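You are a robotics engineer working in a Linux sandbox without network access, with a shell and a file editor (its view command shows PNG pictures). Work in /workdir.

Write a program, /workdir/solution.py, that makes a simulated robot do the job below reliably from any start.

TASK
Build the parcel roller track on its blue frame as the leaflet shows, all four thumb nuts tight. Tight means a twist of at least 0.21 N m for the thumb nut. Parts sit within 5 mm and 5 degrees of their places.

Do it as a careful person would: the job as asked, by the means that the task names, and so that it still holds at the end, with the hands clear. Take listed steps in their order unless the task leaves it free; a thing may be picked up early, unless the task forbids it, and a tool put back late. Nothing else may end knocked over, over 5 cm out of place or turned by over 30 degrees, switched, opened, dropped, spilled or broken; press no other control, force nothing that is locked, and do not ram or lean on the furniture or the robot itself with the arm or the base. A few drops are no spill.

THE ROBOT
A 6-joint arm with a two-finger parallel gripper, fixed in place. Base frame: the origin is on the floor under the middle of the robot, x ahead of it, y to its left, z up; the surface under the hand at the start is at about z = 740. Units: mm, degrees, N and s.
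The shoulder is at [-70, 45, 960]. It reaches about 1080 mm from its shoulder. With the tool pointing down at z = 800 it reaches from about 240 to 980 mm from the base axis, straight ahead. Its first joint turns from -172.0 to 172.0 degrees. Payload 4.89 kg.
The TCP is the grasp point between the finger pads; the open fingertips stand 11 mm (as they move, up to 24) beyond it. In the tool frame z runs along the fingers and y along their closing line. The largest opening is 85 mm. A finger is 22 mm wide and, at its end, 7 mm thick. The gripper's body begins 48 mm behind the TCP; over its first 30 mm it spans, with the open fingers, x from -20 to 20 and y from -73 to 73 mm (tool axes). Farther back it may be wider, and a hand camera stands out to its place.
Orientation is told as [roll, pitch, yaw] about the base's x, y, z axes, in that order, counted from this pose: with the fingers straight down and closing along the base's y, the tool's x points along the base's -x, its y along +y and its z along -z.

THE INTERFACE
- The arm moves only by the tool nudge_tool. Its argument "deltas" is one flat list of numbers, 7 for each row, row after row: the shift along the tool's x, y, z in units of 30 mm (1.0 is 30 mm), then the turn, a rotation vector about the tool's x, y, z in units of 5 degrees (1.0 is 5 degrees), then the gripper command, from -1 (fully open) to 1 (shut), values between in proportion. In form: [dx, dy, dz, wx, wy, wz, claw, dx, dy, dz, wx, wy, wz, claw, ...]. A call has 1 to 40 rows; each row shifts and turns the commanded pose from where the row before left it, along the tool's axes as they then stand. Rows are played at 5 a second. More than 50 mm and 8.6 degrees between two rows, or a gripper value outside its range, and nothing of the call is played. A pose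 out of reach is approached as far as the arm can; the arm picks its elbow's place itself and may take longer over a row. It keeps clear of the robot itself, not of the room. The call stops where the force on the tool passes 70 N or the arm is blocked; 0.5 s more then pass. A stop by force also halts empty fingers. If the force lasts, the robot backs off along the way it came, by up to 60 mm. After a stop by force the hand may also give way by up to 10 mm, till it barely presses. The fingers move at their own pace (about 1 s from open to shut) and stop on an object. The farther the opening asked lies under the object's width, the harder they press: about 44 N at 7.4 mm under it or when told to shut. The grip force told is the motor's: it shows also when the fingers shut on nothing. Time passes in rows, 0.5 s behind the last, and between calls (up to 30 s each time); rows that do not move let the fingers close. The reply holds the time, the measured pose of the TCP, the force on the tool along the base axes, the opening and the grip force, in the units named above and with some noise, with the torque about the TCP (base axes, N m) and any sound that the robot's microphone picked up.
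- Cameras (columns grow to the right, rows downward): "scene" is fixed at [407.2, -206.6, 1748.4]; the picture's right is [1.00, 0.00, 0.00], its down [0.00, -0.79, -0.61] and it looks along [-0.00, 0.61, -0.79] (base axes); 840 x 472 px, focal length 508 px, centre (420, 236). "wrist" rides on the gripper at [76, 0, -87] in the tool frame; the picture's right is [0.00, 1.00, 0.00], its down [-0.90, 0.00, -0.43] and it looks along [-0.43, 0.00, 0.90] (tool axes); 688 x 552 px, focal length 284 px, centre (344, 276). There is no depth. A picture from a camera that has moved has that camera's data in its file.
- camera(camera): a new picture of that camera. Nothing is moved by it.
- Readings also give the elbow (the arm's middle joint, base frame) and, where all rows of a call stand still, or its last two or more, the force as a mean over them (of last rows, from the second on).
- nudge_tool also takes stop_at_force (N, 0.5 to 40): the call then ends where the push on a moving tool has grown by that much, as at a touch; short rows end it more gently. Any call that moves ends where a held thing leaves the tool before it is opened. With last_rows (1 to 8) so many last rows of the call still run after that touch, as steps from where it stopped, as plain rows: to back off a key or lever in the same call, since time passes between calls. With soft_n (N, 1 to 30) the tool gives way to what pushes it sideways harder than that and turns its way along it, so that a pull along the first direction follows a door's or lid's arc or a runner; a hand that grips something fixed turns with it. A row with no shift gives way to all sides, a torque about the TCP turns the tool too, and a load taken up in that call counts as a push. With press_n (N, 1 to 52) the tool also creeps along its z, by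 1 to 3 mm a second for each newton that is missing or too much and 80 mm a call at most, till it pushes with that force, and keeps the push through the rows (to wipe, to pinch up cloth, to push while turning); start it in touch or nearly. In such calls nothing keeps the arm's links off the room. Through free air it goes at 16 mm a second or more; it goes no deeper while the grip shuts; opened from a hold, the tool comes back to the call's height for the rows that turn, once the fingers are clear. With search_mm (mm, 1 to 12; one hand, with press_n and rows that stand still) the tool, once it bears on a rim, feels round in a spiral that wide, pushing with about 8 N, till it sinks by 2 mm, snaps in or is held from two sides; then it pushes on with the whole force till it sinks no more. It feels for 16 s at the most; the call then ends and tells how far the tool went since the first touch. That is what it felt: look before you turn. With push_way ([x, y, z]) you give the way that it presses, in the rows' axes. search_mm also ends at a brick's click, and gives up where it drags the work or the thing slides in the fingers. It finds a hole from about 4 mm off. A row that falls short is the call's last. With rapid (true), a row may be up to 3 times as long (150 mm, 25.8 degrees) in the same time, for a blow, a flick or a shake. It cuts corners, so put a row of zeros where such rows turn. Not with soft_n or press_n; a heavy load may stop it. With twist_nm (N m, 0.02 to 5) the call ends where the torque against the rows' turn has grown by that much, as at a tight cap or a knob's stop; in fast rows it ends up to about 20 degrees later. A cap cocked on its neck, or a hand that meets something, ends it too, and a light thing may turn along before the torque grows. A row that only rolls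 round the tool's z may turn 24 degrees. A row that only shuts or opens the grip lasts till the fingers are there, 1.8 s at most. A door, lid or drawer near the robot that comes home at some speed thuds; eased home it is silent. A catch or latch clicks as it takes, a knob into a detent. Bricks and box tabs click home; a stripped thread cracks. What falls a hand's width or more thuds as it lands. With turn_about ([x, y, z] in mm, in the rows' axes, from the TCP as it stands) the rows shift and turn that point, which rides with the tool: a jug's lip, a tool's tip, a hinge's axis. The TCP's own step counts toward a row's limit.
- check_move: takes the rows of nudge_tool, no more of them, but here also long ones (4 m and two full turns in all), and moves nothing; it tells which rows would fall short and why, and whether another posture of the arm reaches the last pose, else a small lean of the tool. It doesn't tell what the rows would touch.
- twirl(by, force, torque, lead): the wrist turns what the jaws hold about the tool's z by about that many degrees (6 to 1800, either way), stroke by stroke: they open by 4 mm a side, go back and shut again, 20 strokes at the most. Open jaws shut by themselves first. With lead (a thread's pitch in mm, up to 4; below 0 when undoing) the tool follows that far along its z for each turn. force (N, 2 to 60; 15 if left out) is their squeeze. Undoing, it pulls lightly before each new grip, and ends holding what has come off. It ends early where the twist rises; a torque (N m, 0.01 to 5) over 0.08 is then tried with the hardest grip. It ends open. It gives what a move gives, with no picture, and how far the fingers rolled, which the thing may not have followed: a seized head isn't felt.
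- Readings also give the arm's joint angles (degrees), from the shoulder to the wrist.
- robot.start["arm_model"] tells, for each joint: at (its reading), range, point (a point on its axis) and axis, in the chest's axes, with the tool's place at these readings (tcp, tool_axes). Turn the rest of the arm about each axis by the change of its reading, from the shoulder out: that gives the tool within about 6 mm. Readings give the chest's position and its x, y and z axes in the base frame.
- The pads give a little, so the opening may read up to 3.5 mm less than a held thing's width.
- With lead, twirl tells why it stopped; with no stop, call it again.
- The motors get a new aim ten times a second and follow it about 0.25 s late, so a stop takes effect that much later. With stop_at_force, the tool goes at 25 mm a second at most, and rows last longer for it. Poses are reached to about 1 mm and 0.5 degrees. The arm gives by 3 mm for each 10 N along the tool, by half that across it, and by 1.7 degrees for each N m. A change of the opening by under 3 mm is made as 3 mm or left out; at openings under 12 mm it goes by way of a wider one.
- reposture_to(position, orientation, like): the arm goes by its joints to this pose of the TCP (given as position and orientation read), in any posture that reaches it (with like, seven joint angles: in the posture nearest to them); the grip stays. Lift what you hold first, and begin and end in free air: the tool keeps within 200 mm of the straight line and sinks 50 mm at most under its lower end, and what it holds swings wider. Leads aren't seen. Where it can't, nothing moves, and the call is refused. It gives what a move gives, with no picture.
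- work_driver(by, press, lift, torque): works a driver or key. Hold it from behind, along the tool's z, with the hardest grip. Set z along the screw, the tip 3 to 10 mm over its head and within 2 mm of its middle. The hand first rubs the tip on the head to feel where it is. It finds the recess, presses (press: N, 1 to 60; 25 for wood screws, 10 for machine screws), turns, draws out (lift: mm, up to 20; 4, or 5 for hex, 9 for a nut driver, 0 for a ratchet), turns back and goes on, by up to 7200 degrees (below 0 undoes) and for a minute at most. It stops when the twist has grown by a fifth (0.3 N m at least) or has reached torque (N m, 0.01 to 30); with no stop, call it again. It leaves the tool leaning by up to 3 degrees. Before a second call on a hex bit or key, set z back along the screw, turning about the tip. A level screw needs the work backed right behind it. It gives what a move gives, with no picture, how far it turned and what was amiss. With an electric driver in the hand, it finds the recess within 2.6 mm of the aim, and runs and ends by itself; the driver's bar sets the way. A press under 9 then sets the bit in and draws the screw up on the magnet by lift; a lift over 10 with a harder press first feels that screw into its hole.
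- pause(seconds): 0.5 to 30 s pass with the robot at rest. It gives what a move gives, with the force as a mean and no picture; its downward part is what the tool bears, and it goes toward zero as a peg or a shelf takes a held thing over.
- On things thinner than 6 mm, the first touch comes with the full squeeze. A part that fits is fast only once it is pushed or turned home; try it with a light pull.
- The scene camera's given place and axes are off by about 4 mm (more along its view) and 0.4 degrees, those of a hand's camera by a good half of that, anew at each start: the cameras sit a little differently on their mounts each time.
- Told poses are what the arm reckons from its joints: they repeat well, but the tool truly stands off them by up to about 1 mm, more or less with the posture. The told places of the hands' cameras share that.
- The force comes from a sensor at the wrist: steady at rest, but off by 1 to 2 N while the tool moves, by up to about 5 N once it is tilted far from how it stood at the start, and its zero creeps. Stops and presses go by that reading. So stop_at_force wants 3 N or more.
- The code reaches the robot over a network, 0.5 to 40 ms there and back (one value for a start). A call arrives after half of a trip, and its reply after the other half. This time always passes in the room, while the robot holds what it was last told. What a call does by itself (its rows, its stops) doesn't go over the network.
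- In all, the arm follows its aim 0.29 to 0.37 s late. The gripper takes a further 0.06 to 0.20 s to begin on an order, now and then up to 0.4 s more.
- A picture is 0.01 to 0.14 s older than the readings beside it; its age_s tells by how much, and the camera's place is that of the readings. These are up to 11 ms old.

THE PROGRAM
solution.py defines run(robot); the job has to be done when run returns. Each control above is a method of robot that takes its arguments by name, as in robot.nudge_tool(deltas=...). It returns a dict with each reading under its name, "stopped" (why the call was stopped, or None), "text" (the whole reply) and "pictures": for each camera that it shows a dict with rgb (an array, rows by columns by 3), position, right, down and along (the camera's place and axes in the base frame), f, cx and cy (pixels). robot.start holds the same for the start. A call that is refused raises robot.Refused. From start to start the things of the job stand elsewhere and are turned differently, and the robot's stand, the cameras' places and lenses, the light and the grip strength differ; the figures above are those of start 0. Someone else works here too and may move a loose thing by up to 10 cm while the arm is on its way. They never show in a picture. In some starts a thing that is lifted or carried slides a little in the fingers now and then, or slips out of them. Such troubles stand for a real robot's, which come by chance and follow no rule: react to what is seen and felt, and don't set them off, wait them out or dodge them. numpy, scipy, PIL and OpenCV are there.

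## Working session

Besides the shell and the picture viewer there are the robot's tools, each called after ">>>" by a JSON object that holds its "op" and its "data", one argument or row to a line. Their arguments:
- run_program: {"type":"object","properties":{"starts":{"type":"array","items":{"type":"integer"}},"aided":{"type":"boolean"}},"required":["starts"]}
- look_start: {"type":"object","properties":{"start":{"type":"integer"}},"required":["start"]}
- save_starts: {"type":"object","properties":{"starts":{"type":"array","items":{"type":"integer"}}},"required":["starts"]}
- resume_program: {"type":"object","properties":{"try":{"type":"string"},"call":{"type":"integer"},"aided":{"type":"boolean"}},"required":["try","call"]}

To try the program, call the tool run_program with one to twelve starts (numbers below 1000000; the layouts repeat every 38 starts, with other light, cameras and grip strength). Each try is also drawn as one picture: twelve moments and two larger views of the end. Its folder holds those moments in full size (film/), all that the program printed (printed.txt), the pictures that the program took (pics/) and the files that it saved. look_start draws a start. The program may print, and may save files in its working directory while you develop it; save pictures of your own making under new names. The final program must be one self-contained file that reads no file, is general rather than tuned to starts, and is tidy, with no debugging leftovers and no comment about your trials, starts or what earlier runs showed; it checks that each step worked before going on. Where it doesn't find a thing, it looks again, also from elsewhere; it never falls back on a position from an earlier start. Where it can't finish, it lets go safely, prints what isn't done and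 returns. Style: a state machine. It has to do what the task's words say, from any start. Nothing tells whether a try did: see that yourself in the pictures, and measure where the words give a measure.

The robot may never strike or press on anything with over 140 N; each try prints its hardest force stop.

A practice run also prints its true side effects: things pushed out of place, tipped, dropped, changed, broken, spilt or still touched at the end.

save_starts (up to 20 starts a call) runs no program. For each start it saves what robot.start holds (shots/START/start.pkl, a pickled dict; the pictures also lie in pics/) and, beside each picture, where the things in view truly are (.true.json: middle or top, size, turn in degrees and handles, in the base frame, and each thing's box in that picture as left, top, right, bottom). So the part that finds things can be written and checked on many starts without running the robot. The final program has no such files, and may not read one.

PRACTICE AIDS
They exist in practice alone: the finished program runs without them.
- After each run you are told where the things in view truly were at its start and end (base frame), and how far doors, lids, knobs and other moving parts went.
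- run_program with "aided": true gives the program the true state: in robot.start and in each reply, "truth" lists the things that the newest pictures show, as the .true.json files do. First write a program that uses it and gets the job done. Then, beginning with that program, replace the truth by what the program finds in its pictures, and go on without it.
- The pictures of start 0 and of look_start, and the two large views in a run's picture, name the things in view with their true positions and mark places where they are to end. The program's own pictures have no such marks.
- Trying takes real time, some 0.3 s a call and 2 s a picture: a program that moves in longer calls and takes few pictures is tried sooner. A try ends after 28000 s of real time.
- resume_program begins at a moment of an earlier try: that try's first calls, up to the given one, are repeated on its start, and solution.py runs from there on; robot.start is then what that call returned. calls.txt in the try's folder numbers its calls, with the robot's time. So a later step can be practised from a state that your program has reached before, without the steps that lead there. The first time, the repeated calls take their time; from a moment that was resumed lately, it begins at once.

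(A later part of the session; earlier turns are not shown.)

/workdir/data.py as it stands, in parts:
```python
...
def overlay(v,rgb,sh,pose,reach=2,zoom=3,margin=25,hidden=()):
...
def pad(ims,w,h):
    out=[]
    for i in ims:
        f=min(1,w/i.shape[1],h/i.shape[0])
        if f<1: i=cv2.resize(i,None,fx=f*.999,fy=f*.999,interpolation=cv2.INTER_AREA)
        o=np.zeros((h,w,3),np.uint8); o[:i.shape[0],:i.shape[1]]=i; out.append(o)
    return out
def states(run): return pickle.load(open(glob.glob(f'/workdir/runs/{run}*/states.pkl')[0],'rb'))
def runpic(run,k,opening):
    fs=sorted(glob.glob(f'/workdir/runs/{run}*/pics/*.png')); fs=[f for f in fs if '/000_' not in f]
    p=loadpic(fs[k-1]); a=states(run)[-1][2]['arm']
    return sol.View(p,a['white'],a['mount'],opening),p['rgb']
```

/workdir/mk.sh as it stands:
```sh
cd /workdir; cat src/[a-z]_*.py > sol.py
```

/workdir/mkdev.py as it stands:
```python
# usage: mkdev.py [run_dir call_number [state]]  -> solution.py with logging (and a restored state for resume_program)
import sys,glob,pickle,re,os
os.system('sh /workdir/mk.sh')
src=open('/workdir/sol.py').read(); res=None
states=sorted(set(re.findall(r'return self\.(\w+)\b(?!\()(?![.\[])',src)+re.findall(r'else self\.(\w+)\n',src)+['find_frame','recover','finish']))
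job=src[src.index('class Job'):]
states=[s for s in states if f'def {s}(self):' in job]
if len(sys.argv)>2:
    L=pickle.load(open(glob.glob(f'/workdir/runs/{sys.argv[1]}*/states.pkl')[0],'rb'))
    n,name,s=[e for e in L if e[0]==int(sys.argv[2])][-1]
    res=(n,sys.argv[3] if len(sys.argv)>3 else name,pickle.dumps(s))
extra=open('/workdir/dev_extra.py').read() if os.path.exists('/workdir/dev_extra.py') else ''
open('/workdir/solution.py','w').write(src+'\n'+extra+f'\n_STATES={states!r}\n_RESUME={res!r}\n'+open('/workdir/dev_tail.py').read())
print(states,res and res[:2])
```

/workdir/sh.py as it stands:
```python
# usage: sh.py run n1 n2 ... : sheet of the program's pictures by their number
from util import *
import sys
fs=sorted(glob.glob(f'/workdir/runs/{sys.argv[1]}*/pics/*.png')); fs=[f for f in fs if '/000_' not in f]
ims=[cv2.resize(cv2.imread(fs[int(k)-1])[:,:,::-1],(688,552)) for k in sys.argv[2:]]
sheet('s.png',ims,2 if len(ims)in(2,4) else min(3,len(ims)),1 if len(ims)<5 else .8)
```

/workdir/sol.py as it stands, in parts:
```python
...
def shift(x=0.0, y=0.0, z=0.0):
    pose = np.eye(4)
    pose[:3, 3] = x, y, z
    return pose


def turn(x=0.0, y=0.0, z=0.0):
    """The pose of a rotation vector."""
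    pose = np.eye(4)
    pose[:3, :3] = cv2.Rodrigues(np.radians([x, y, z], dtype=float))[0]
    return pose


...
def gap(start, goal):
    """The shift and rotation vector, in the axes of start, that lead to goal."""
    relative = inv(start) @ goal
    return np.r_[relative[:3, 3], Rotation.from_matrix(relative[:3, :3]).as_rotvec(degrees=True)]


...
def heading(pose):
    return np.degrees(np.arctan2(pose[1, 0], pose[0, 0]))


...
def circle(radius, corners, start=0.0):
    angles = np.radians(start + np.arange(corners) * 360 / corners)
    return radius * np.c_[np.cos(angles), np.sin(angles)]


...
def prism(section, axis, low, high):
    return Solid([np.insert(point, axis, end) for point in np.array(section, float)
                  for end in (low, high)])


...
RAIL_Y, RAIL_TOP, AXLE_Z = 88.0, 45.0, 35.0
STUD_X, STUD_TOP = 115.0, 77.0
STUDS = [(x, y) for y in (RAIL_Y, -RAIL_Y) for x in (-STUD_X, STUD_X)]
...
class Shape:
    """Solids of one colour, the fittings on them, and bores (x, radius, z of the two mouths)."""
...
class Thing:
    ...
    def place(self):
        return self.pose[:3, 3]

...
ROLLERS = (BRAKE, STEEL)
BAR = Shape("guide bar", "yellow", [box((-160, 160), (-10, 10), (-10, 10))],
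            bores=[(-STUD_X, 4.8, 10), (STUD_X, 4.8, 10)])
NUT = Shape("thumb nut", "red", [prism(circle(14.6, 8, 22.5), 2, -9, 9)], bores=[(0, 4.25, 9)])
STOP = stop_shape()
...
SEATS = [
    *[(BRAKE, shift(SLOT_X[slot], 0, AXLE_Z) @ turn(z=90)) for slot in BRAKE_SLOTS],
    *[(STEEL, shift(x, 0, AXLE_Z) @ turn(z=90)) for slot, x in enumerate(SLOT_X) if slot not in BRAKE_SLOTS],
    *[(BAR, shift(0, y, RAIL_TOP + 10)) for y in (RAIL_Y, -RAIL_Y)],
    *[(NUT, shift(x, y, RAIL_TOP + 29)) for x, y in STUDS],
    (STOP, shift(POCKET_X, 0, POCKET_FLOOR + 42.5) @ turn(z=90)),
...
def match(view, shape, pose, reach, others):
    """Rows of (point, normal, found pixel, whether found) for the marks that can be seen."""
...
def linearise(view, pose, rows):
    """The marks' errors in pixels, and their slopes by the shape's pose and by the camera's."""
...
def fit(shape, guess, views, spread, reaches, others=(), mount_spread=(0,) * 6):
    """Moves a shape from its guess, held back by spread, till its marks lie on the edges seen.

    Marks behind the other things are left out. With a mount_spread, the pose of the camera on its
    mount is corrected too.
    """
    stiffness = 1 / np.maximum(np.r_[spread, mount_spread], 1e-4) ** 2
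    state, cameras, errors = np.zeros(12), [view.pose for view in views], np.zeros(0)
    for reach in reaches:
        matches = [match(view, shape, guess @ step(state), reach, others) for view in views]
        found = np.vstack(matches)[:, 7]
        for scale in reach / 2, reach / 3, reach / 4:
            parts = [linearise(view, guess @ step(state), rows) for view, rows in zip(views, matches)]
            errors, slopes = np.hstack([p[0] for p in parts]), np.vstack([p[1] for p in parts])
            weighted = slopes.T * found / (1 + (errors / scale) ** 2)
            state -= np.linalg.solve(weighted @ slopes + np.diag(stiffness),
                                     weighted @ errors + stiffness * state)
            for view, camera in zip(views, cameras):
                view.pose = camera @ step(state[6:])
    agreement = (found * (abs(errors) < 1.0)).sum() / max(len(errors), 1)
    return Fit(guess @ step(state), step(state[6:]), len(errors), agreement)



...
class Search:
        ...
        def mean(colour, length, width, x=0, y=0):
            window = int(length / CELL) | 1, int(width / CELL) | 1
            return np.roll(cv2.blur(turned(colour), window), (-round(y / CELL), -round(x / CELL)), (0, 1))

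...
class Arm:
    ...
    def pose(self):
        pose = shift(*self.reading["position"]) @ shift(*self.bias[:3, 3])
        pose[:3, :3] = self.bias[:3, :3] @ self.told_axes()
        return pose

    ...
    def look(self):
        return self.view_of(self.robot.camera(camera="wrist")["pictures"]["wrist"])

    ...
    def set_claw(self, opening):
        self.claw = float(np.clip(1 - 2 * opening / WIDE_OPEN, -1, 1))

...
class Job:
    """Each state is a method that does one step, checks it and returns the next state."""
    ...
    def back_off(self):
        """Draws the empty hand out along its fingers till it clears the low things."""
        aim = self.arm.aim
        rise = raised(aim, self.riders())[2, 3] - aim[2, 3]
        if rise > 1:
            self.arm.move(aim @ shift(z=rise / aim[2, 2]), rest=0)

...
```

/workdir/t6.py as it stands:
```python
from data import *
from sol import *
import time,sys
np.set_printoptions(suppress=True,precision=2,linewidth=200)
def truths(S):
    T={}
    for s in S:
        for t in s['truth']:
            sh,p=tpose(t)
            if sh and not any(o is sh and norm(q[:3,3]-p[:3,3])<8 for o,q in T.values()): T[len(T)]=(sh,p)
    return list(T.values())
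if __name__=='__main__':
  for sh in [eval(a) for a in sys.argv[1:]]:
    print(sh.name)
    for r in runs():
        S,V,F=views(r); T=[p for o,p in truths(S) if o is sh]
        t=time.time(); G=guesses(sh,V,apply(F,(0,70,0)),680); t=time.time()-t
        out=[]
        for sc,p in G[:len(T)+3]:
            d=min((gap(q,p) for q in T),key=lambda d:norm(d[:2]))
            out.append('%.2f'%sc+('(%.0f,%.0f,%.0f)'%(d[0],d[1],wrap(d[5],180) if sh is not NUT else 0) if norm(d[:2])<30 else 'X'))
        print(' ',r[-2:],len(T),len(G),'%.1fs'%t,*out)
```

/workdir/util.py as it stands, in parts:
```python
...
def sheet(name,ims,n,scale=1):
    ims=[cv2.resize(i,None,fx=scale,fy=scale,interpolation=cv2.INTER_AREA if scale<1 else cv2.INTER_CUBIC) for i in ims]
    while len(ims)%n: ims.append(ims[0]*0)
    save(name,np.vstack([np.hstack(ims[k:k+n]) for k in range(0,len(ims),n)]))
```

View /workdir/v/s.png

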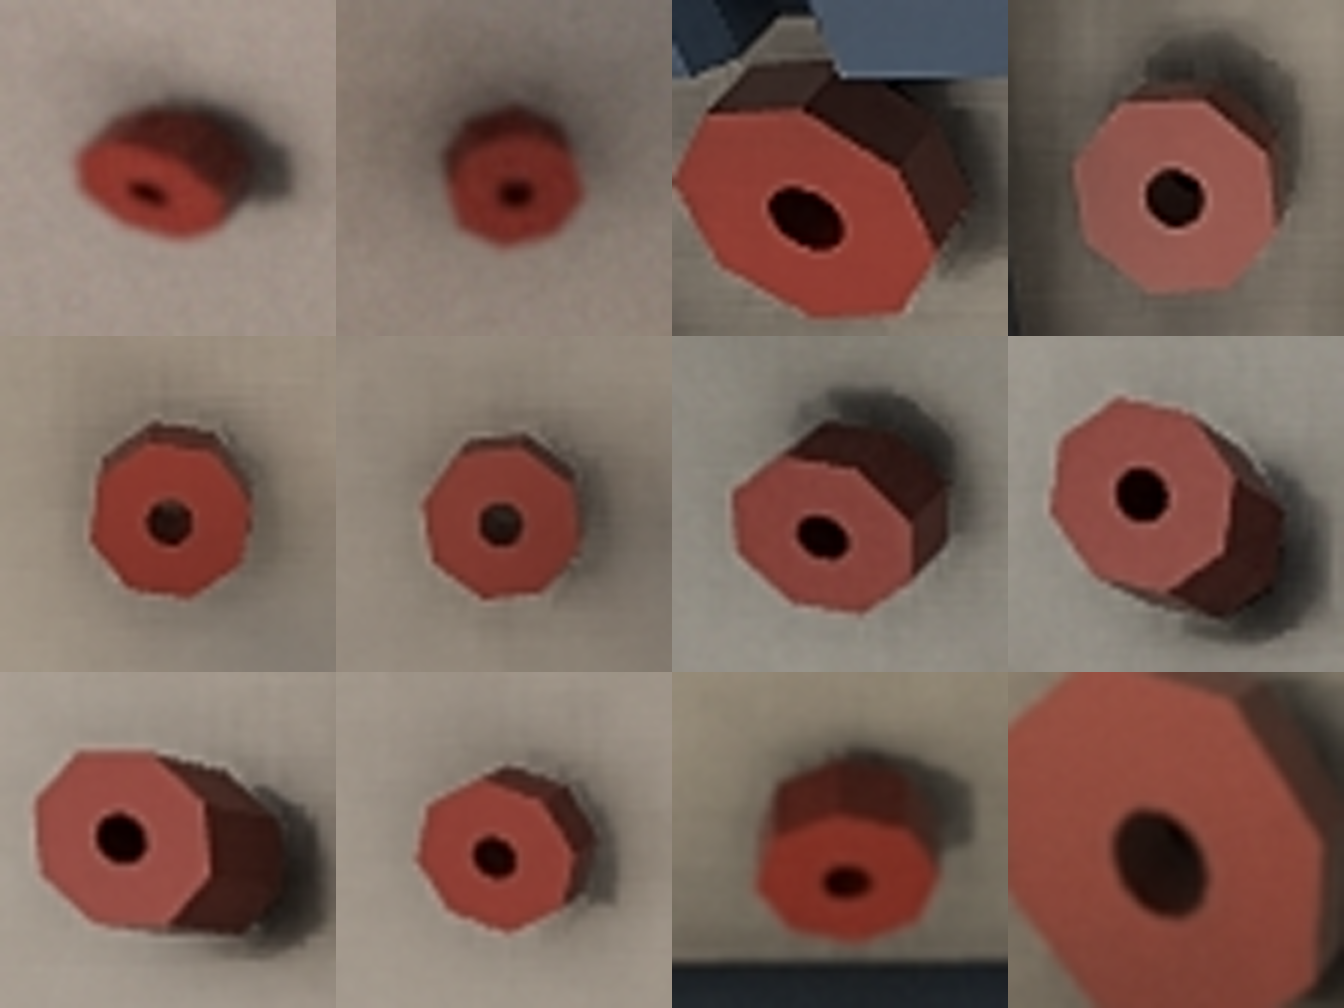

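```bash
cd /workdir; cat > t17.py <<'E'
from data import *
from sol import *
S=states('013_start8')
ih0=[s for n,name,s in S if n==216][0]['in_hand']
for k in (66,68):
    v,rgb=runpic('013_start8',k,26.7)
    for low in (-9,-7,-6,-5,-4.5,-4,-3,-2):
        N=Shape("thumb nut", "red", [prism(circle(14.6, 8, 22.5), 2, low, 9)], bores=[(0, 4.25, 9)])
        f=fit(N,v.tool@ih0,[v],(0.3,0.3,0.3,.1,.1,.1),(4,2,2)); 
        rows=match(v,N,f.pose,2,()); e,_=linearise(v,f.pose,rows)
        print(k,low,round(f.agreement,2),f.marks,gap(v.tool@ih0,f.pose).round(2),np.sqrt(np.mean(e**2)).round(2))
v,rgb=runpic('013_start8',70,26.7)
a=cv2.resize(rgb[130:290,590:688],None,fx=6,fy=6,interpolation=cv2.INTER_CUBIC)
v,rgb=runpic('013_start8',67,26.7)
b=cv2.resize(rgb[320:480,590:688],None,fx=6,fy=6,interpolation=cv2.INTER_CUBIC)
v,rgb=runpic('013_start8',71,26.7)
c=cv2.resize(rgb[190:350,160:258],None,fx=6,fy=6,interpolation=cv2.INTER_CUBIC)
sheet('s.png',[a,b,c],3)
E
python3 t17.py
```

```text
66 -9 0.75 40 [ 0.1  -0.07 -0.09  0.    0.    0.  ] 1.59
66 -7 0.75 40 [ 0.05 -0.07 -0.1   0.    0.    0.  ] 1.17
66 -6 0.82 40 [ 0.02 -0.08 -0.11  0.    0.    0.  ] 0.73
66 -5 1.0 40 [ 0.01 -0.07 -0.12  0.    0.    0.  ] 0.36
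66 -4.5 1.0 40 [ 0.08 -0.06 -0.1   0.    0.    0.  ] 0.27
66 -4 1.0 40 [ 0.18 -0.06 -0.07  0.    0.    0.  ] 0.27
66 -3 0.88 40 [ 0.19 -0.07 -0.08  0.    0.    0.  ] 0.62
66 -2 0.75 40 [ 0.16 -0.06 -0.08  0.    0.    0.  ] 1.09
68 -9 0.72 40 [ 0.08 -0.08 -0.07  0.    0.   -0.  ] 1.54
68 -7 0.72 40 [ 0.05 -0.08 -0.08  0.    0.   -0.  ] 1.09
68 -6 0.82 40 [ 0.02 -0.07 -0.07  0.    0.   -0.  ] 0.72
68 -5 0.9 40 [ 0.07 -0.04 -0.07  0.    0.   -0.  ] 0.44
68 -4.5 0.9 40 [ 0.14 -0.04 -0.06  0.    0.    0.  ] 0.43
68 -4 0.88 40 [ 0.16 -0.08 -0.06  0.    0.   -0.  ] 0.53
68 -3 0.75 40 [ 0.16 -0.08 -0.07  0.    0.   -0.  ] 0.85
68 -2 0.75 40 [ 0.16 -0.07 -0.07  0.    0.   -0.  ] 1.04
```

View /workdir/v/s.png

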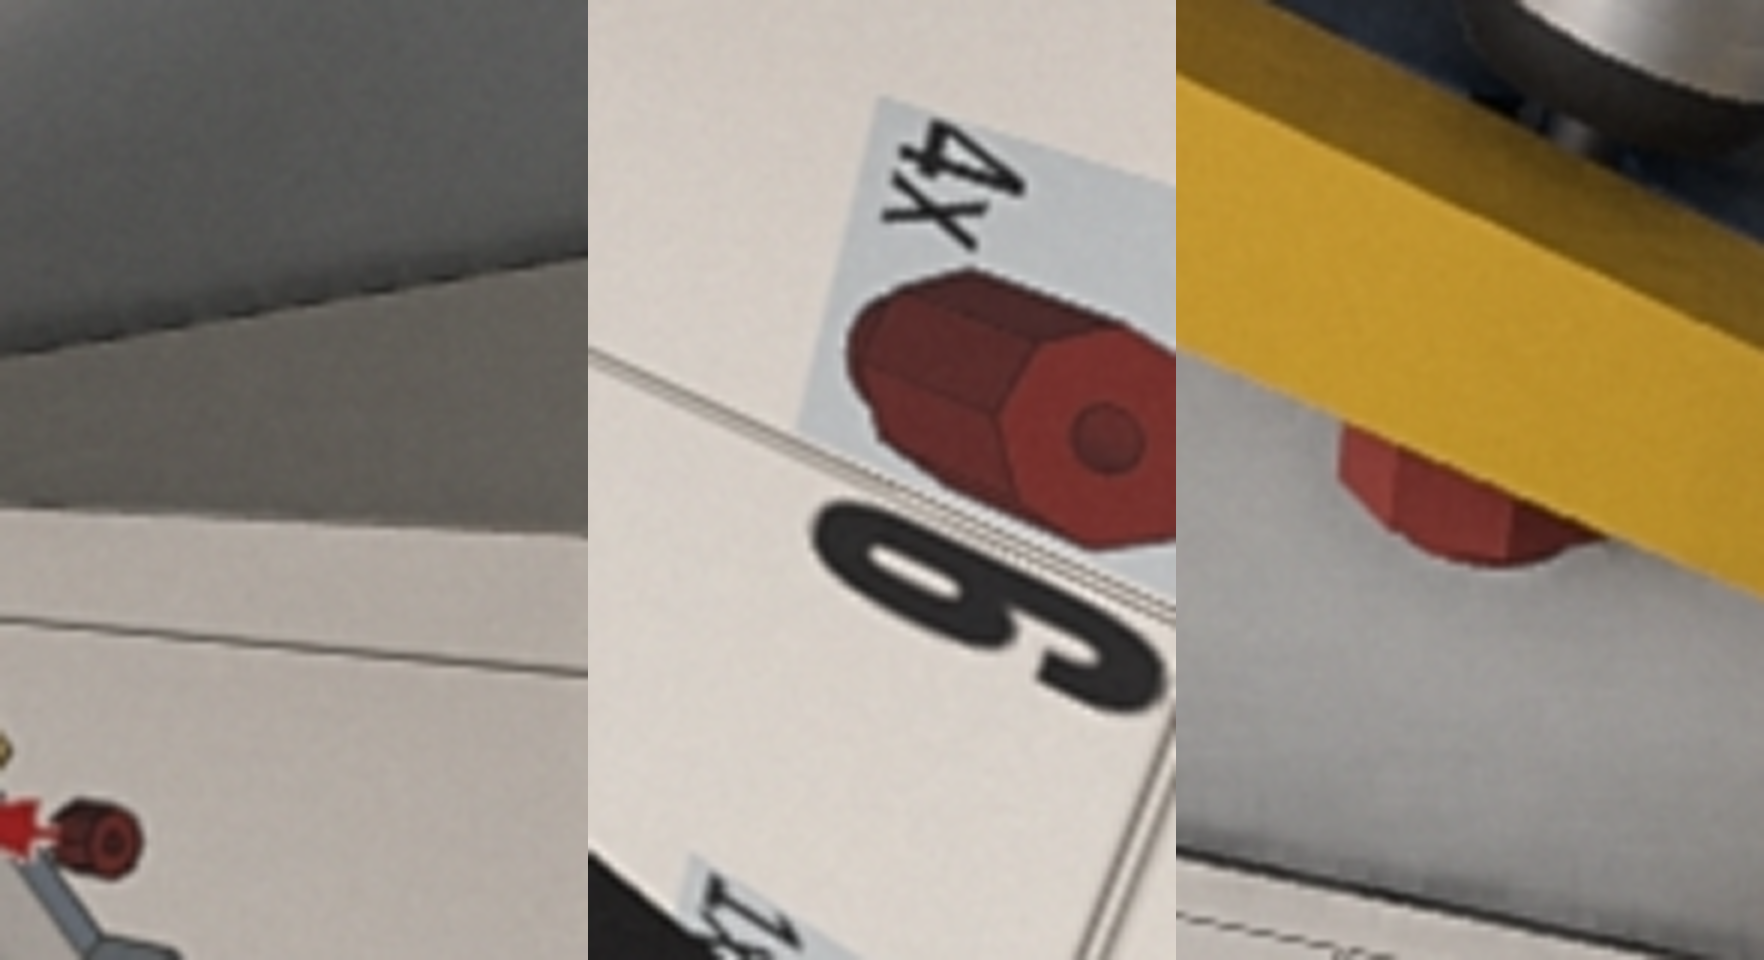

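```bash
cd /workdir; python3 - <<'E'
import re
p='src/b_models.py'; s=open(p).read()
s=s.replace('''NUT = Shape("thumb nut", "red", [prism(circle(14.6, 8, 22.5), 2, -9, 9)], bores=[(0, 4.25, 9)])''','''NUT = Shape("thumb nut", "red", [prism(circle(14.6, 8, 22.5), 2, -4.5, 9)],
            [prism(circle(9.5, 12), 2, -9, -4.5)], bores=[(0, 4.25, 9)])''')
s=s.replace("STUD_X, STUD_TOP = 115.0, 77.0","STUD_X, STUD_TOP = 115.0, 78.0")
open(p,'w').write(s)
p='src/d_fit.py'; s=open(p).read()
s=s.replace('''    agreement = (found * (abs(errors) < 1.0)).sum() / max(len(errors), 1)
''','''    agreeing = found * (abs(errors) < 1.0)
    agreement = agreeing.sum() / max(len(errors), 1)
    lengthwise = abs(slopes[:, 0]) > 0.6 * norm(slopes[:, :3], axis=1)
    if shape is BAR and lengthwise.sum() > 5:
        agreement = (agreement + agreeing[lengthwise].mean()) / 2
''')
open(p,'w').write(s)
E
sh mk.sh; cat > t18.py <<'E'
from data import *
from sol import *
S=states('013_start7')
s=[s for n,name,s in S if n==198][0]; ih0=s['in_hand']
ims=[]
for k in (61,63):
    v,rgb=runpic('013_start7',k,20)
    for dx in range(-30,31,5):
        f=fit(BAR,v.tool@ih0@shift(dx),[v],(6, 0.5, 2, 0.1, 4, 0.5),(10,6,4,3,2)); print(k,dx,round(f.agreement,2),f.marks,gap(v.tool@ih0,f.pose).round(2))
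    ims.append(overlay(v,rgb,BAR,v.tool@ih0,zoom=2,margin=45))
s=[s for n,name,s in S if n==194][0]
for k,o in (58,85),(59,32),(60,32):
    v,rgb=runpic('013_start7',k,o)
    ims.append(overlay(v,rgb,BAR,s['loose'][s['part']][1],zoom=2,margin=45))
sheet('s.png',pad(ims,350,1000),5)
E
python3 t18.py
```

```text
61 -30 0.4 117 [-30.    -0.05  -0.58   0.    -0.14  -0.08]
61 -25 0.4 117 [-25.    -0.05  -0.56   0.    -0.15  -0.08]
61 -20 0.4 117 [-20.    -0.06  -0.55   0.    -0.15  -0.08]
61 -15 0.4 117 [-15.    -0.07  -0.56   0.    -0.16  -0.08]
61 -10 0.4 117 [-10.    -0.07  -0.55   0.    -0.16  -0.08]
61 -5 0.4 117 [-5.   -0.08 -0.53  0.   -0.16 -0.08]
61 0 0.4 117 [ 0.   -0.09 -0.53  0.   -0.16 -0.08]
61 5 0.4 117 [ 5.   -0.09 -0.52  0.   -0.17 -0.08]
61 10 0.86 108 [10.   -0.1  -0.5   0.   -0.17 -0.08]
61 15 0.93 100 [15.   -0.1  -0.49  0.   -0.18 -0.08]
61 20 0.96 97 [20.   -0.11 -0.48  0.   -0.18 -0.08]
61 25 0.96 97 [25.   -0.12 -0.46  0.   -0.18 -0.08]
61 30 0.96 97 [30.   -0.12 -0.45  0.   -0.18 -0.08]
63 -30 0.4 115 [-30.    -0.05   0.06   0.     0.    -0.08]
63 -25 0.4 115 [-25.    -0.06   0.05   0.    -0.    -0.08]
63 -20 0.4 115 [-20.    -0.07   0.06   0.    -0.    -0.08]
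63 -15 0.4 115 [-15.    -0.07   0.05   0.    -0.    -0.08]
63 -10 0.4 115 [-10.    -0.08   0.06   0.    -0.    -0.08]
63 -5 0.4 115 [-5.   -0.09  0.06  0.    0.   -0.08]
63 0 0.4 115 [ 0.   -0.09  0.06  0.   -0.   -0.08]
63 5 0.56 117 [ 5.07 -0.1   0.05  0.    0.   -0.08]
63 10 0.89 104 [ 9.23 -0.11  0.24  0.    0.1  -0.08]
63 15 0.95 96 [15.   -0.12  0.06  0.    0.   -0.08]
63 20 0.96 95 [20.   -0.12  0.06  0.    0.   -0.08]
63 25 0.96 95 [25.   -0.13  0.06  0.    0.   -0.08]
63 30 0.96 95 [30.   -0.14  0.06  0.    0.   -0.08]
```

View /workdir/v/s.png

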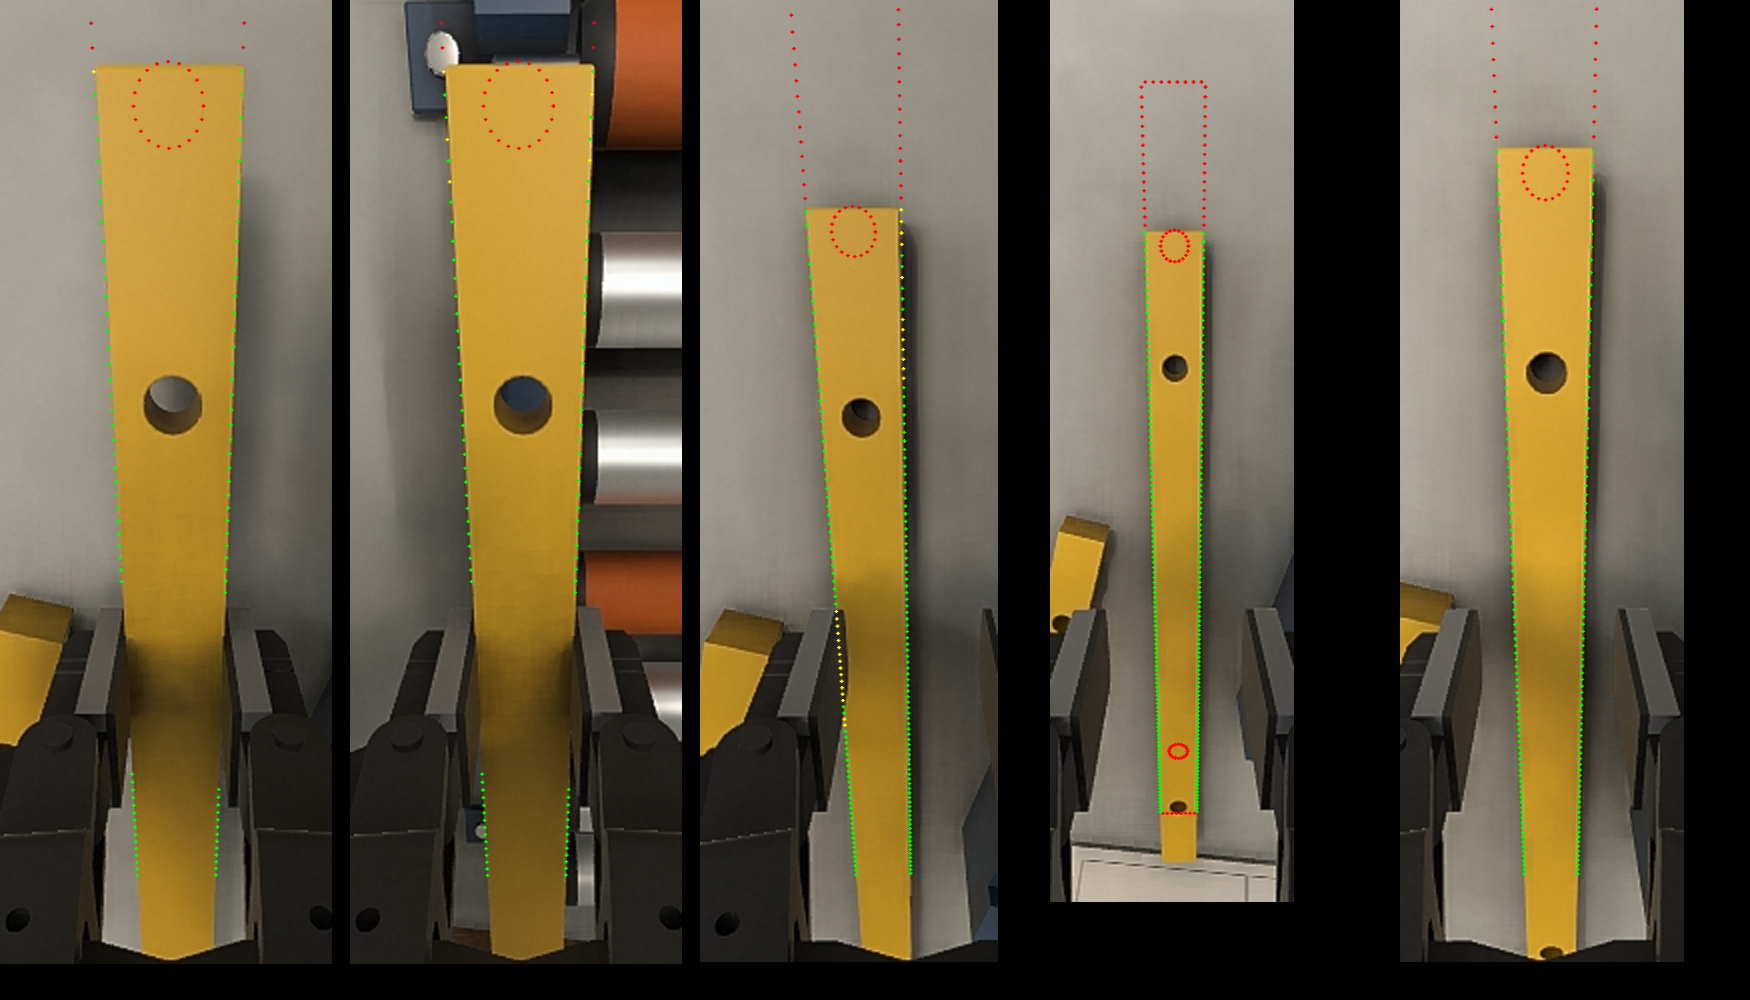

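```bash
cd /workdir; python3 - <<'E'
p='src/d_fit.py'; s=open(p).read()
s=s.replace('''    lengthwise = abs(slopes[:, 0]) > 0.6 * norm(slopes[:, :3], axis=1)
    if shape is BAR and lengthwise.sum() > 5:
        agreement = (agreement + agreeing[lengthwise].mean()) / 2
''','''    if shape in (BAR, *ROLLERS):
        lengthwise = abs(slopes[:, 0]) > 0.4 * norm(slopes[:, :3], axis=1)
        agreement = (agreement + agreeing[lengthwise].sum() / max(lengthwise.sum(), 8)) / 2
''')
open(p,'w').write(s)
E
python3 mkdev.py 013_start8 208 choose; cat t9.py
```

```text
['approach', 'calibrate', 'carry', 'choose', 'find_frame', 'finish', 'park', 'recover', 'screw', 'set_in', 'survey', 'take'] (208, 'choose')
from t6 import *
for r in runs():
    S,V,F=views(r); TT=truths(S); things=[Thing(FRAME,F),Thing(BOLTS,F)]; t=time.time(); print(r[-2:])
    for sh,n in [(LEAFLET,1),(CRADLE,1),(STOP,1),(BAR,2),(BRAKE,2),(STEEL,5),(NUT,4)]:
        T=[p for o,p in TT if o is sh]; t=time.time()
        got=find(sh,V,*((apply(F,(0,230,0)),200) if sh is LEAFLET else (apply(F,(0,70,0)),680)),things,n)
        out=[]
        for g in got:
            d=min((gap(q,g.pose) for q in T),key=lambda d:norm(d[:2])); f=fit(sh,g.pose,V,(1e-3,)*6,(2,),things)
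            out.append('%.2f(%.0f,%.0f,%.0f,%.0f)'%(f.agreement,d[0],d[1],d[2],wrap(d[5],180 if sh is not NUT else 45)))
        things+=got
        print('   ',sh.name[:5],'%.1fs'%(time.time()-t),*out,'MISSING' if len(got)<n else '')
```

>>> {"op": "resume_program", "data": {
  "try": "013_start8",
  "call": 208
}}

```text
start 8: the program ran to its end; ended at 493 s after 26 calls; force stops 0; side effects: none; picture: runs/014_start8/film.png
truly, at the start (base frame, mm): steel roller middle [802.0, -379.0, 754.0], turned 121.0 degrees; steel roller middle [462.0, -91.0, 754.0], turned 138.0 degrees; steel roller middle [622.0, -198.0, 763.0], turned -45.0 degrees; brake roller middle [690.0, -266.0, 763.0], turned -45.0 degrees; steel roller middle [472.0, -379.0, 759.0], turned 110.0 degrees; steel roller middle [656.0, -232.0, 763.0], turned -45.0 degrees; brake roller middle [521.0, -97.0, 763.0], turned -45.0 degrees; guide bar middle [247.0, -591.0, 750.0], turned 127.0 degrees; guide bar middle [187.0, -633.0, 750.0], turned -45.0 degrees; end stop middle [167.0, -725.0, 790.0], turned -107.0 degrees; thumb nut middle [-17.0, -628.0, 749.0], turned 124.0 degrees; thumb nut middle [231.0, -817.0, 749.0], turned -169.0 degrees; thumb nut middle [53.0, -654.0, 749.0], turned 162.0 degrees; thumb nut middle [19.0, -539.0, 749.0], turned 98.0 degrees; leaflet middle [600.0, -677.0, 873.0], turned -124.0 degrees
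truly, at the end (base frame, mm): steel roller middle [497.0, -337.0, 775.0], turned 45.0 degrees; steel roller middle [334.0, -500.0, 775.0], turned 45.0 degrees; steel roller middle [464.0, -370.0, 775.0], turned -135.0 degrees; brake roller middle [400.0, -435.0, 775.0], turned -135.0 degrees; steel roller middle [367.0, -467.0, 775.0], turned 45.0 degrees; steel roller middle [433.0, -402.0, 775.0], turned -135.0 degrees; brake roller middle [302.0, -532.0, 775.0], turned -135.0 degrees; guide bar middle [338.0, -373.0, 795.0], turned -135.0 degrees; guide bar middle [462.0, -498.0, 795.0], turned 45.0 degrees; end stop middle [167.0, -725.0, 790.0], turned -107.0 degrees; thumb nut middle [-17.0, -628.0, 749.0], turned 124.0 degrees; thumb nut middle [231.0, -817.0, 749.0], turned -169.0 degrees; thumb nut middle [543.0, -416.0, 814.0], turned -158.0 degrees; thumb nut middle [19.0, -539.0, 749.0], turned 98.0 degrees; roller cradle middle [622.0, -198.0, 754.0], turned -45.0 degrees; leaflet middle [600.0, -677.0, 873.0], turned -124.0 degrees
ft_force: [0.2, 0.0, -1.1]
mean force: [0.16, -0.07, -0.94]
wrist_torque: [0.01, 0.04, 0.0]
grip_width: 40.8
gripper_force: 0.1
joint angles: [-52.7, 31.1, 0.0, 98.4, 129.8, 90.4, 82.1]
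elbow: [199.0, -170.0, 1324.1]
chest position: [0.0, 0.1, 960.1]
chest axes: [[1.0, 0.0, 0.0], [0.0, 1.0, 0.0], [0.0, 0.0, 1.0]]
fingers rolled: 720.0
strokes: 5
END sim 493s real 115s cpu 2 calls 234 pics 10
```

```bash
cd /workdir; cat runs/014_start8/log.txt | grep -v -E "^(time_s|position|orientation|ft_force|wrist_torque|grip_width|gripper_force|joint angles|elbow|chest|mean force)" | cut -c1-330; python3 sh.py 014_start8 5 7 8 9 10 11 2>&1 || python3 sh.py 014_start8 5 6 7 8 9 10
```

```text
[0s #209 pic0 cpu1] choose thumb nut [400. -90.  10.]
[0s #209 pic0 cpu1] approach thumb nut [400. -90.  10.]
      follow thumb nut True [ 0.27 -0.1   0.   -0.   -0.   -1.  ] agree 1.00/62
      follow thumb nut True [ 0.25  0.05  0.01 -0.   -0.    0.09] agree 0.98/62
[313s #213 pic2 cpu1] take thumb nut [399. -90.  10.]
      #215 nudge_tool {'stop_at_force': 8} rows=9 z=767.7 F=[-0.4, -0.1, 0.0] T=[0.01, -0.07, 0.0] w=39.3 
[319s #217 pic2 cpu1] carry thumb nut [399. -90.  10.]
      pic3 in hand [ 0.17 -0.   -0.11 -0.    0.02 -0.  ] agree 1.00/40 w=26.7 F=[-0.6, 0.4, -0.9]
[326s #220 pic3 cpu1] set_in thumb nut [399. -90.  45.]
      pic4 in hand [ 0.04  0.02  0.02 -0.    0.01 -0.  ] agree 0.93/40 w=26.7 F=[-0.9, -0.1, -1.3]
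      pic5 in hand [ 0.02 -0.01  0.03 -0.    0.01 -0.  ] agree 0.90/40 w=26.7 F=[-0.7, -0.7, -0.5]
error [-0.16  0.8  -0.53 -0.23 -0.07 -0.01]
      #225 nudge_tool {'stop_at_force': 6} rows=6 z=840.2 F=[0.3, 0.1, 0.1] T=[0.09, 0.0, 0.02] w=26.7 stopped in row 5: touch
short 9.129759035371535
[330s #225 pic5 cpu1] screw thumb nut [-115.   88.   95.]
touch above seat 9.13 xy [ 0.26 -0.04] yaw 44.9 82.4 330.5
      #227 nudge_tool {'press_n': 6} rows=5 z=840.2 F=[0.4, 4.9, 4.8] T=[0.07, 0.0, 0.0] w=26.7 mean force: [0.34, 4.52, 5.25]
pressed above seat 9.10 xy [ 0.3  -0.15] yaw 44.9 82.3 332.2
      #229 twirl {'by': 720, 'force': 20, 'torque': 0.3, 'lead': 1.25} rows=0 z=838.1 F=[-0.2, 0.4, -0.2] T=[-0.06, -0.03, -0.01] w=40.8 mean force: [-0.35, 0.33, -0.67] | fingers rolled: 720.0 | strokes: 5
twirled above seat 6.99 xy [ 0.33 -0.55] yaw 44.6 82.7 384.4
fingers rolled: 720.0
strokes: 5
      #231 twirl {'by': 720, 'force': 20, 'torque': 0.3, 'lead': 1.25} rows=0 z=835.5 F=[-0.3, 0.5, -0.3] T=[-0.05, -0.04, 0.01] w=40.8 mean force: [-0.24, 0.34, -0.28] | fingers rolled: 720.0 | strokes: 5
twirled above seat 4.43 xy [ 0.24 -0.1 ] yaw 45.1 82.5 438.0
fingers rolled: 720.0
strokes: 5
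      #233 twirl {'by': 720, 'force': 20, 'torque': 0.3, 'lead': 1.25} rows=0 z=833.1 F=[0.2, 0.0, -1.1] T=[0.01, 0.04, 0.0] w=40.8 mean force: [0.16, -0.07, -0.94] | fingers rolled: 720.0 | strokes: 5
twirled above seat 2.17 xy [-0.09 -0.28] yaw 45.2 82.1 492.6
fingers rolled: 720.0
strokes: 5
END sim 493s real 115s cpu 2 calls 234 pics 10
```

View /workdir/v/s.png

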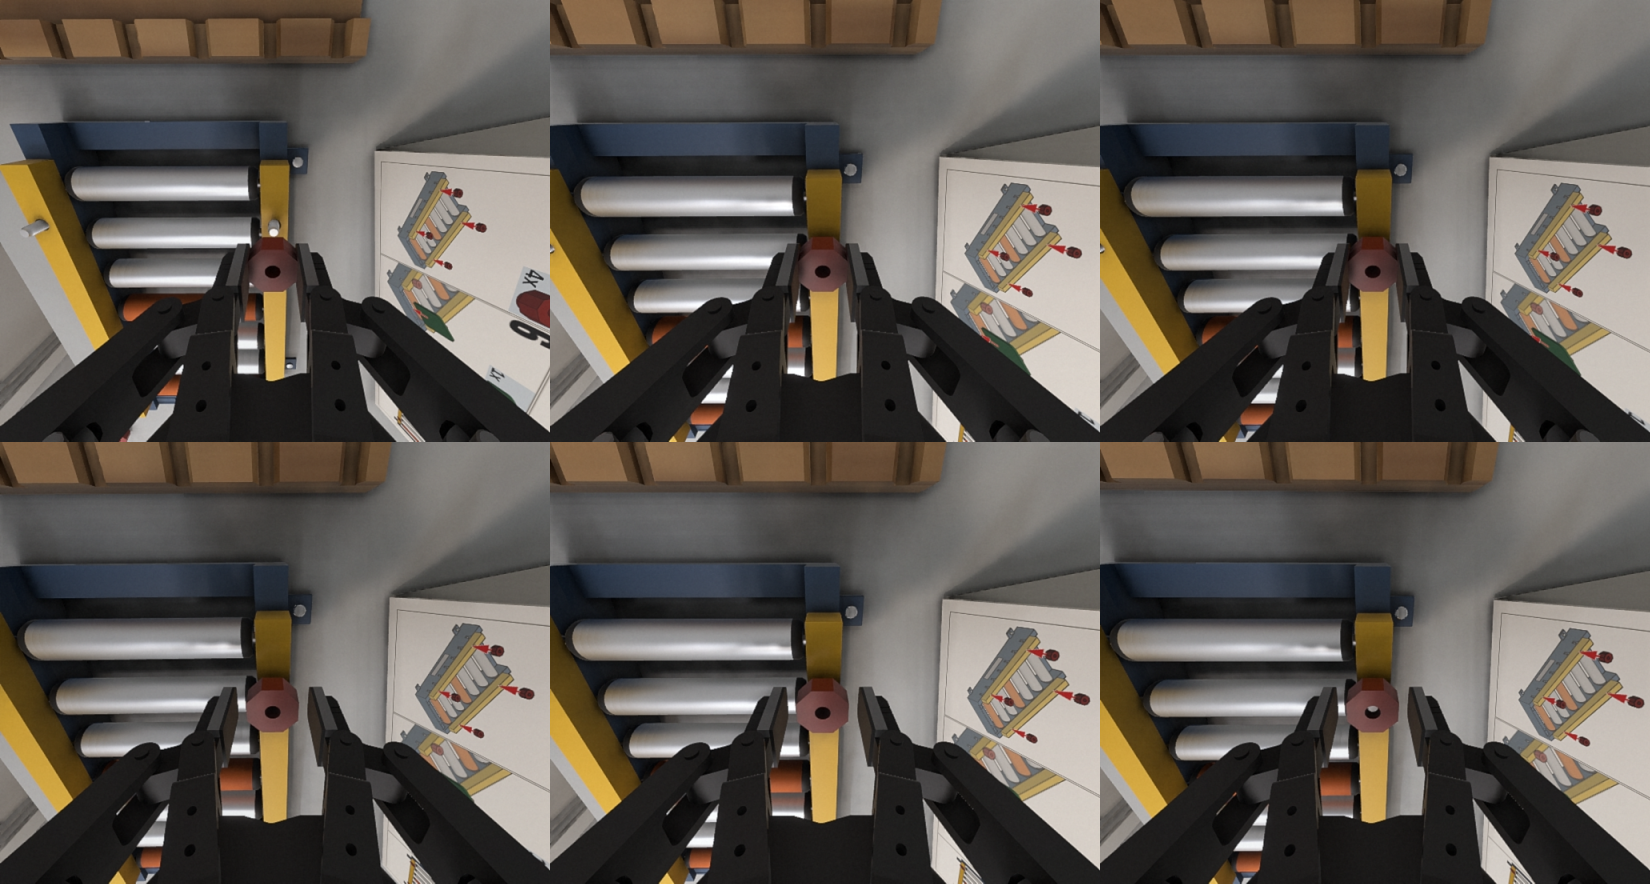

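```bash
cd /workdir; sh mk.sh; cat > t19.py <<'E'
from data import *
from sol import *
s=states('014_start8')[-1][2]; F=s['frame']; seat=F@SEATS[9][1]
print(F[:3,3])
for k,o in (7,27),(8,27),(9,41),(10,41),(11,41):
    v,rgb=runpic('014_start8',k,o)
    b=max((fit(NUT,seat@shift(z=dz)@turn(z=a),[v],(.2,.2,5,.1,.1,20),(10,6,4,3,2)) for dz in (0,5,10) for a in (0,22)),key=lambda f:f.agreement)
    print(k,gap(seat,b.pose).round(2),b.agreement,b.marks,(inv(v.tool)@b.pose)[:3,3].round(2))
E
python3 t19.py
cat > t20.py <<'E'
from t11 import *
E
cat t11.py
```

```text
[ 398.77255684 -435.06921263  738.87379979]
7 [-0.02  0.15  8.6  -0.01 -0.    0.4 ] 0.875 40 [-0.13 -0.1  19.23]
8 [-0.03  0.2   8.67 -0.01 -0.   -0.79] 0.825 40 [-0.08 -0.13 19.17]
9 [-0.11  0.2   6.38 -0.01 -0.   -0.55] 0.8709677419354839 62 [ 0.66 -0.22 19.44]
10 [-0.11  0.19  4.03 -0.01 -0.   -0.09] 0.8387096774193549 62 [ 0.14 -0.14 19.45]
11 [-0.11  0.25  1.07 -0.01 -0.   -0.33] 0.7258064516129032 62 [ 0.39 -0.19 19.56]
from t6 import *
rough=pickle.load(open('rough.pkl','rb'))
def tilted(sh,p,t,others):
    if sh in ROLLERS and t['tilt']:
        c=[p@turn(y=s*t['tilt']) for s in(1,-1)]
        return max(c,key=lambda q:min(o.distance(Thing(sh,q).skin) for o in others))
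    return p
def world(L):
    _,x,y,yaw=rough[L]; F=shift(x,y,740)@turn(z=yaw)
    T=truth(L); fixed=[Thing(FRAME,F),Thing(BOLTS,F),Thing(WALLS,F)]+[Thing(*tpose(t)) for t in T if tpose(t)[0] and tpose(t)[0] not in PARTS]
    loose=[Thing(tpose(t)[0],tilted(*tpose(t),t,fixed)) for t in T if tpose(t)[0] in PARTS]
    return F,fixed,loose
if __name__=='__main__':
  for L in range(38):
    F,fixed,loose=world(L); out=[]; t=time.time()
    for p in loose:
        g,c=choose_grasp(p,fixed+[o for o in loose if o is not p],F@hand(0,0,200,90))
        if g is None or c>6 or not g.fit_for_seat:
            o=[o for o in fixed+loose if o is not p]
            out.append((p.shape.name,apply(inv(F),p.place)[:2].round(),round(c,1),None if g is None else (g.fit_for_seat,g.tool[0,3].round(),np.degrees(np.arcsin(g.tool[:2,2])).round(),round(grasp_room(p.pose@g.tool,p.shape,g.opening,o,cloud(o,p.place)),1))))
    s=load(L); print(L,len(loose),'%.1fs'%(time.time()-t),apply(inv(F),s['position']).round())
    for o in out: print('     ',*o)
```

```bash
cd /workdir; tail -3 runs/014_start8/calls.txt; cat > dev_extra.py <<'E'
def _screw(self):
    arm=self.arm; z0=(self.seat.pose@inv(self.in_hand))[2,3]; arm.aim=arm.pose; arm.set_claw(41)
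    def show(t): print(t,'above seat %.2f'%(arm.pose[2,3]-z0), 'xy',(arm.pose[:2,3]-self.seat.place[:2]).round(2),'yaw %.1f'%heading(arm.pose), arm.reading['joint angles'][-1], arm.reading['time_s'])
    show('start')
    for k in range(2):
        arm.reading=self.robot.twirl(by=720,force=20,torque=0.3,lead=1.25); arm.aim=arm.pose; show('twirled'); print({k:v for k,v in arm.reading.items() if k not in ('text','pictures')})
        arm.look()
    b=self.bench; b.loose.remove(self.part); b.fitted=b.seats[:13]; self.in_hand=None; self.back_off()
    return self.choose
Job.screw=_screw
E
python3 mkdev.py 014_start8 225 screw
```

```text
232 438.0 s camera
233 492.6 s twirl
234 492.6 s camera
['approach', 'calibrate', 'carry', 'choose', 'find_frame', 'finish', 'park', 'recover', 'screw', 'set_in', 'survey', 'take'] (225, 'screw')
```

>>> {"op": "resume_program", "data": {
  "try": "014_start8",
  "call": 233
}}

```text
start 8: the program ran to its end; ended at 544 s after 24 calls; force stops 0; side effects: none; picture: runs/015_start8/film.png
truly, at the start (base frame, mm): steel roller middle [802.0, -379.0, 754.0], turned 121.0 degrees; steel roller middle [462.0, -91.0, 754.0], turned 138.0 degrees; steel roller middle [622.0, -198.0, 763.0], turned -45.0 degrees; brake roller middle [690.0, -266.0, 763.0], turned -45.0 degrees; steel roller middle [472.0, -379.0, 759.0], turned 110.0 degrees; steel roller middle [656.0, -232.0, 763.0], turned -45.0 degrees; brake roller middle [521.0, -97.0, 763.0], turned -45.0 degrees; guide bar middle [247.0, -591.0, 750.0], turned 127.0 degrees; guide bar middle [187.0, -633.0, 750.0], turned -45.0 degrees; end stop middle [167.0, -725.0, 790.0], turned -107.0 degrees; thumb nut middle [-17.0, -628.0, 749.0], turned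 124.0 degrees; thumb nut middle [231.0, -817.0, 749.0], turned -169.0 degrees; thumb nut middle [53.0, -654.0, 749.0], turned 162.0 degrees; thumb nut middle [19.0, -539.0, 749.0], turned 98.0 degrees; leaflet middle [600.0, -677.0, 873.0], turned -124.0 degrees
truly, at the end (base frame, mm): steel roller middle [497.0, -337.0, 775.0], turned 45.0 degrees; steel roller middle [334.0, -500.0, 775.0], turned 45.0 degrees; steel roller middle [464.0, -370.0, 775.0], turned -135.0 degrees; brake roller middle [400.0, -435.0, 775.0], turned -135.0 degrees; steel roller middle [367.0, -467.0, 775.0], turned 45.0 degrees; steel roller middle [433.0, -402.0, 775.0], turned -135.0 degrees; brake roller middle [302.0, -532.0, 775.0], turned -135.0 degrees; guide bar middle [338.0, -373.0, 795.0], turned -135.0 degrees; guide bar middle [462.0, -498.0, 795.0], turned 45.0 degrees; end stop middle [277.0, -559.0, 794.0], turned -135.0 degrees; thumb nut middle [-17.0, -628.0, 749.0], turned 124.0 degrees; thumb nut middle [231.0, -817.0, 749.0], turned -169.0 degrees; thumb nut middle [543.0, -416.0, 814.0], turned -178.0 degrees; thumb nut middle [19.0, -539.0, 749.0], turned 98.0 degrees; slotted block middle [167.0, -725.0, 755.0], turned -107.0 degrees; leaflet middle [600.0, -677.0, 873.0], turned -124.0 degrees
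start above seat 2.03 xy [ 0.16 -0.34] yaw 45.2 82.1 492.6
twirled above seat 2.13 xy [ 0.16 -0.34] yaw 27.4 100.0 506.0
{'stopped': 'the twist at the wrist rose to the torque asked for', 'time_s': 506.0, 'position': [542.8, -415.7, 833.2], 'orientation': [0.0, -0.4, -152.7], 'ft_force': [-
twirled above seat 2.16 xy [ 0.12 -0.37] yaw 26.0 101.4 518.4
{'stopped': 'the twist at the wrist rose to the torque asked for', 'time_s': 518.4, 'position': [542.8, -415.7, 833.3], 'orientation': [0.0, -0.4, -154.1], 'ft_force': [-
END sim 544s real 38s cpu 1 calls 249 pics 7
```

```bash
cd /workdir; cat runs/015_start8/log.txt | cut -c1-700
```

```text
[0s #226 pic0 cpu0] screw thumb nut [-115.   88.   95.]
start above seat 2.03 xy [ 0.16 -0.34] yaw 45.2 82.1 492.6
      #227 twirl {'by': 720, 'force': 20, 'torque': 0.3, 'lead': 1.25} rows=0 z=833.2 F=[-0.5, 0.5, -0.3] T=[-0.05, -0.05, -0.01] w=40.8 mean force: [-0.31, 0.44, -0.43] | fingers rolled: 8.0 | strokes: 2 | stopped: the twist at the wrist rose to the torque asked for
twirled above seat 2.13 xy [ 0.16 -0.34] yaw 27.4 100.0 506.0
{'stopped': 'the twist at the wrist rose to the torque asked for', 'time_s': 506.0, 'position': [542.8, -415.7, 833.2], 'orientation': [0.0, -0.4, -152.7], 'ft_force': [-0.5, 0.5, -0.3], 'mean force': [-0.31, 0.44, -0.43], 'wrist_torque': [-0.05, -0.05, -0.01], 'grip_width': 40.8, 'gripper_force': 0.1, 'joint angles': [-52.7, 31.2, 0.0, 98.1, 129.3, 90.4, 100.0], 'elbow': [199.0, -171.0, 1323.7], 'chest position': [0.0, 0.1, 960.1], 'chest axes': [[1.0, 0.0, 0.0], [0.0, 1.0, 0.0], [0.0, 0.0, 1.0]], 'fingers rolled': 8.0, 'strokes': 2}
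      #229 twirl {'by': 720, 'force': 20, 'torque': 0.3, 'lead': 1.25} rows=0 z=833.3 F=[-0.4, -0.1, -1.2] T=[0.02, -0.07, -0.02] w=40.8 mean force: [-0.26, 0.09, -1.21] | fingers rolled: 0.0 | strokes: 2 | stopped: the twist at the wrist rose to the torque asked for
twirled above seat 2.16 xy [ 0.12 -0.37] yaw 26.0 101.4 518.4
{'stopped': 'the twist at the wrist rose to the torque asked for', 'time_s': 518.4, 'position': [542.8, -415.7, 833.3], 'orientation': [0.0, -0.4, -154.1], 'ft_force': [-0.4, -0.1, -1.2], 'mean force': [-0.26, 0.09, -1.21], 'wrist_torque': [0.02, -0.07, -0.02], 'grip_width': 40.8, 'gripper_force': 0.1, 'joint angles': [-52.7, 31.2, 0.0, 98.1, 129.2, 90.4, 101.4], 'elbow': [199.0, -171.0, 1323.7], 'chest position': [0.0, 0.1, 960.1], 'chest axes': [[1.0, 0.0, 0.0], [0.0, 1.0, 0.0], [0.0, 0.0, 1.0]], 'fingers rolled': 0.0, 'strokes': 2}
[519s #231 pic2 cpu0] choose thumb nut [-115.   88.   95.]
[519s #231 pic2 cpu1] approach end stop [369.  40.  49.]
      follow end stop True [-1.69  0.56  0.   -0.    0.    0.26] agree 0.75/125
      follow end stop True [-0.18  0.16 -0.   -0.    0.   -0.06] agree 0.88/125
[525s #235 pic4 cpu1] take end stop [369.  42.  49.]
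      #237 nudge_tool {'stop_at_force': 8} rows=9 z=824.1 F=[-0.1, 0.3, -1.0] T=[-0.04, -0.03, 0.02] w=30.0 
[531s #239 pic4 cpu1] carry end stop [369.  42.  49.]
      pic5 in hand [ 3.23 -0.02 -1.8  -0.17  1.8   0.02] agree 1.00/84 w=8.1 F=[0.0, 0.2, -2.2]
[536s #242 pic5 cpu1] set_in end stop [371.  39.  81.]
      pic6 in hand [ 0.08 -0.04  0.04  0.09 -0.08  0.07] agree 0.78/88 w=8.1 F=[-0.6, -0.5, -1.0]
      pic7 in hand [-0.1   0.04  0.04  0.09 -0.05  0.01] agree 0.99/88 w=8.1 F=[-0.3, -0.1, -0.9]
error [ 0.24  0.63 -0.01 -0.23  0.06 -0.25]
      #247 nudge_tool {'stop_at_force': 6} rows=12 z=829.5 F=[-1.0, -0.1, 0.0] T=[-0.01, -0.17, -0.01] w=8.1 stopped in row 12: touch
short 1.8985307400085958
[544s #249 pic7 cpu1] choose end stop [175.  -0.  89.]
[544s #249 pic7 cpu1] finish end stop [175.  -0.  89.]
END sim 544s real 38s cpu 1 calls 249 pics 7
```

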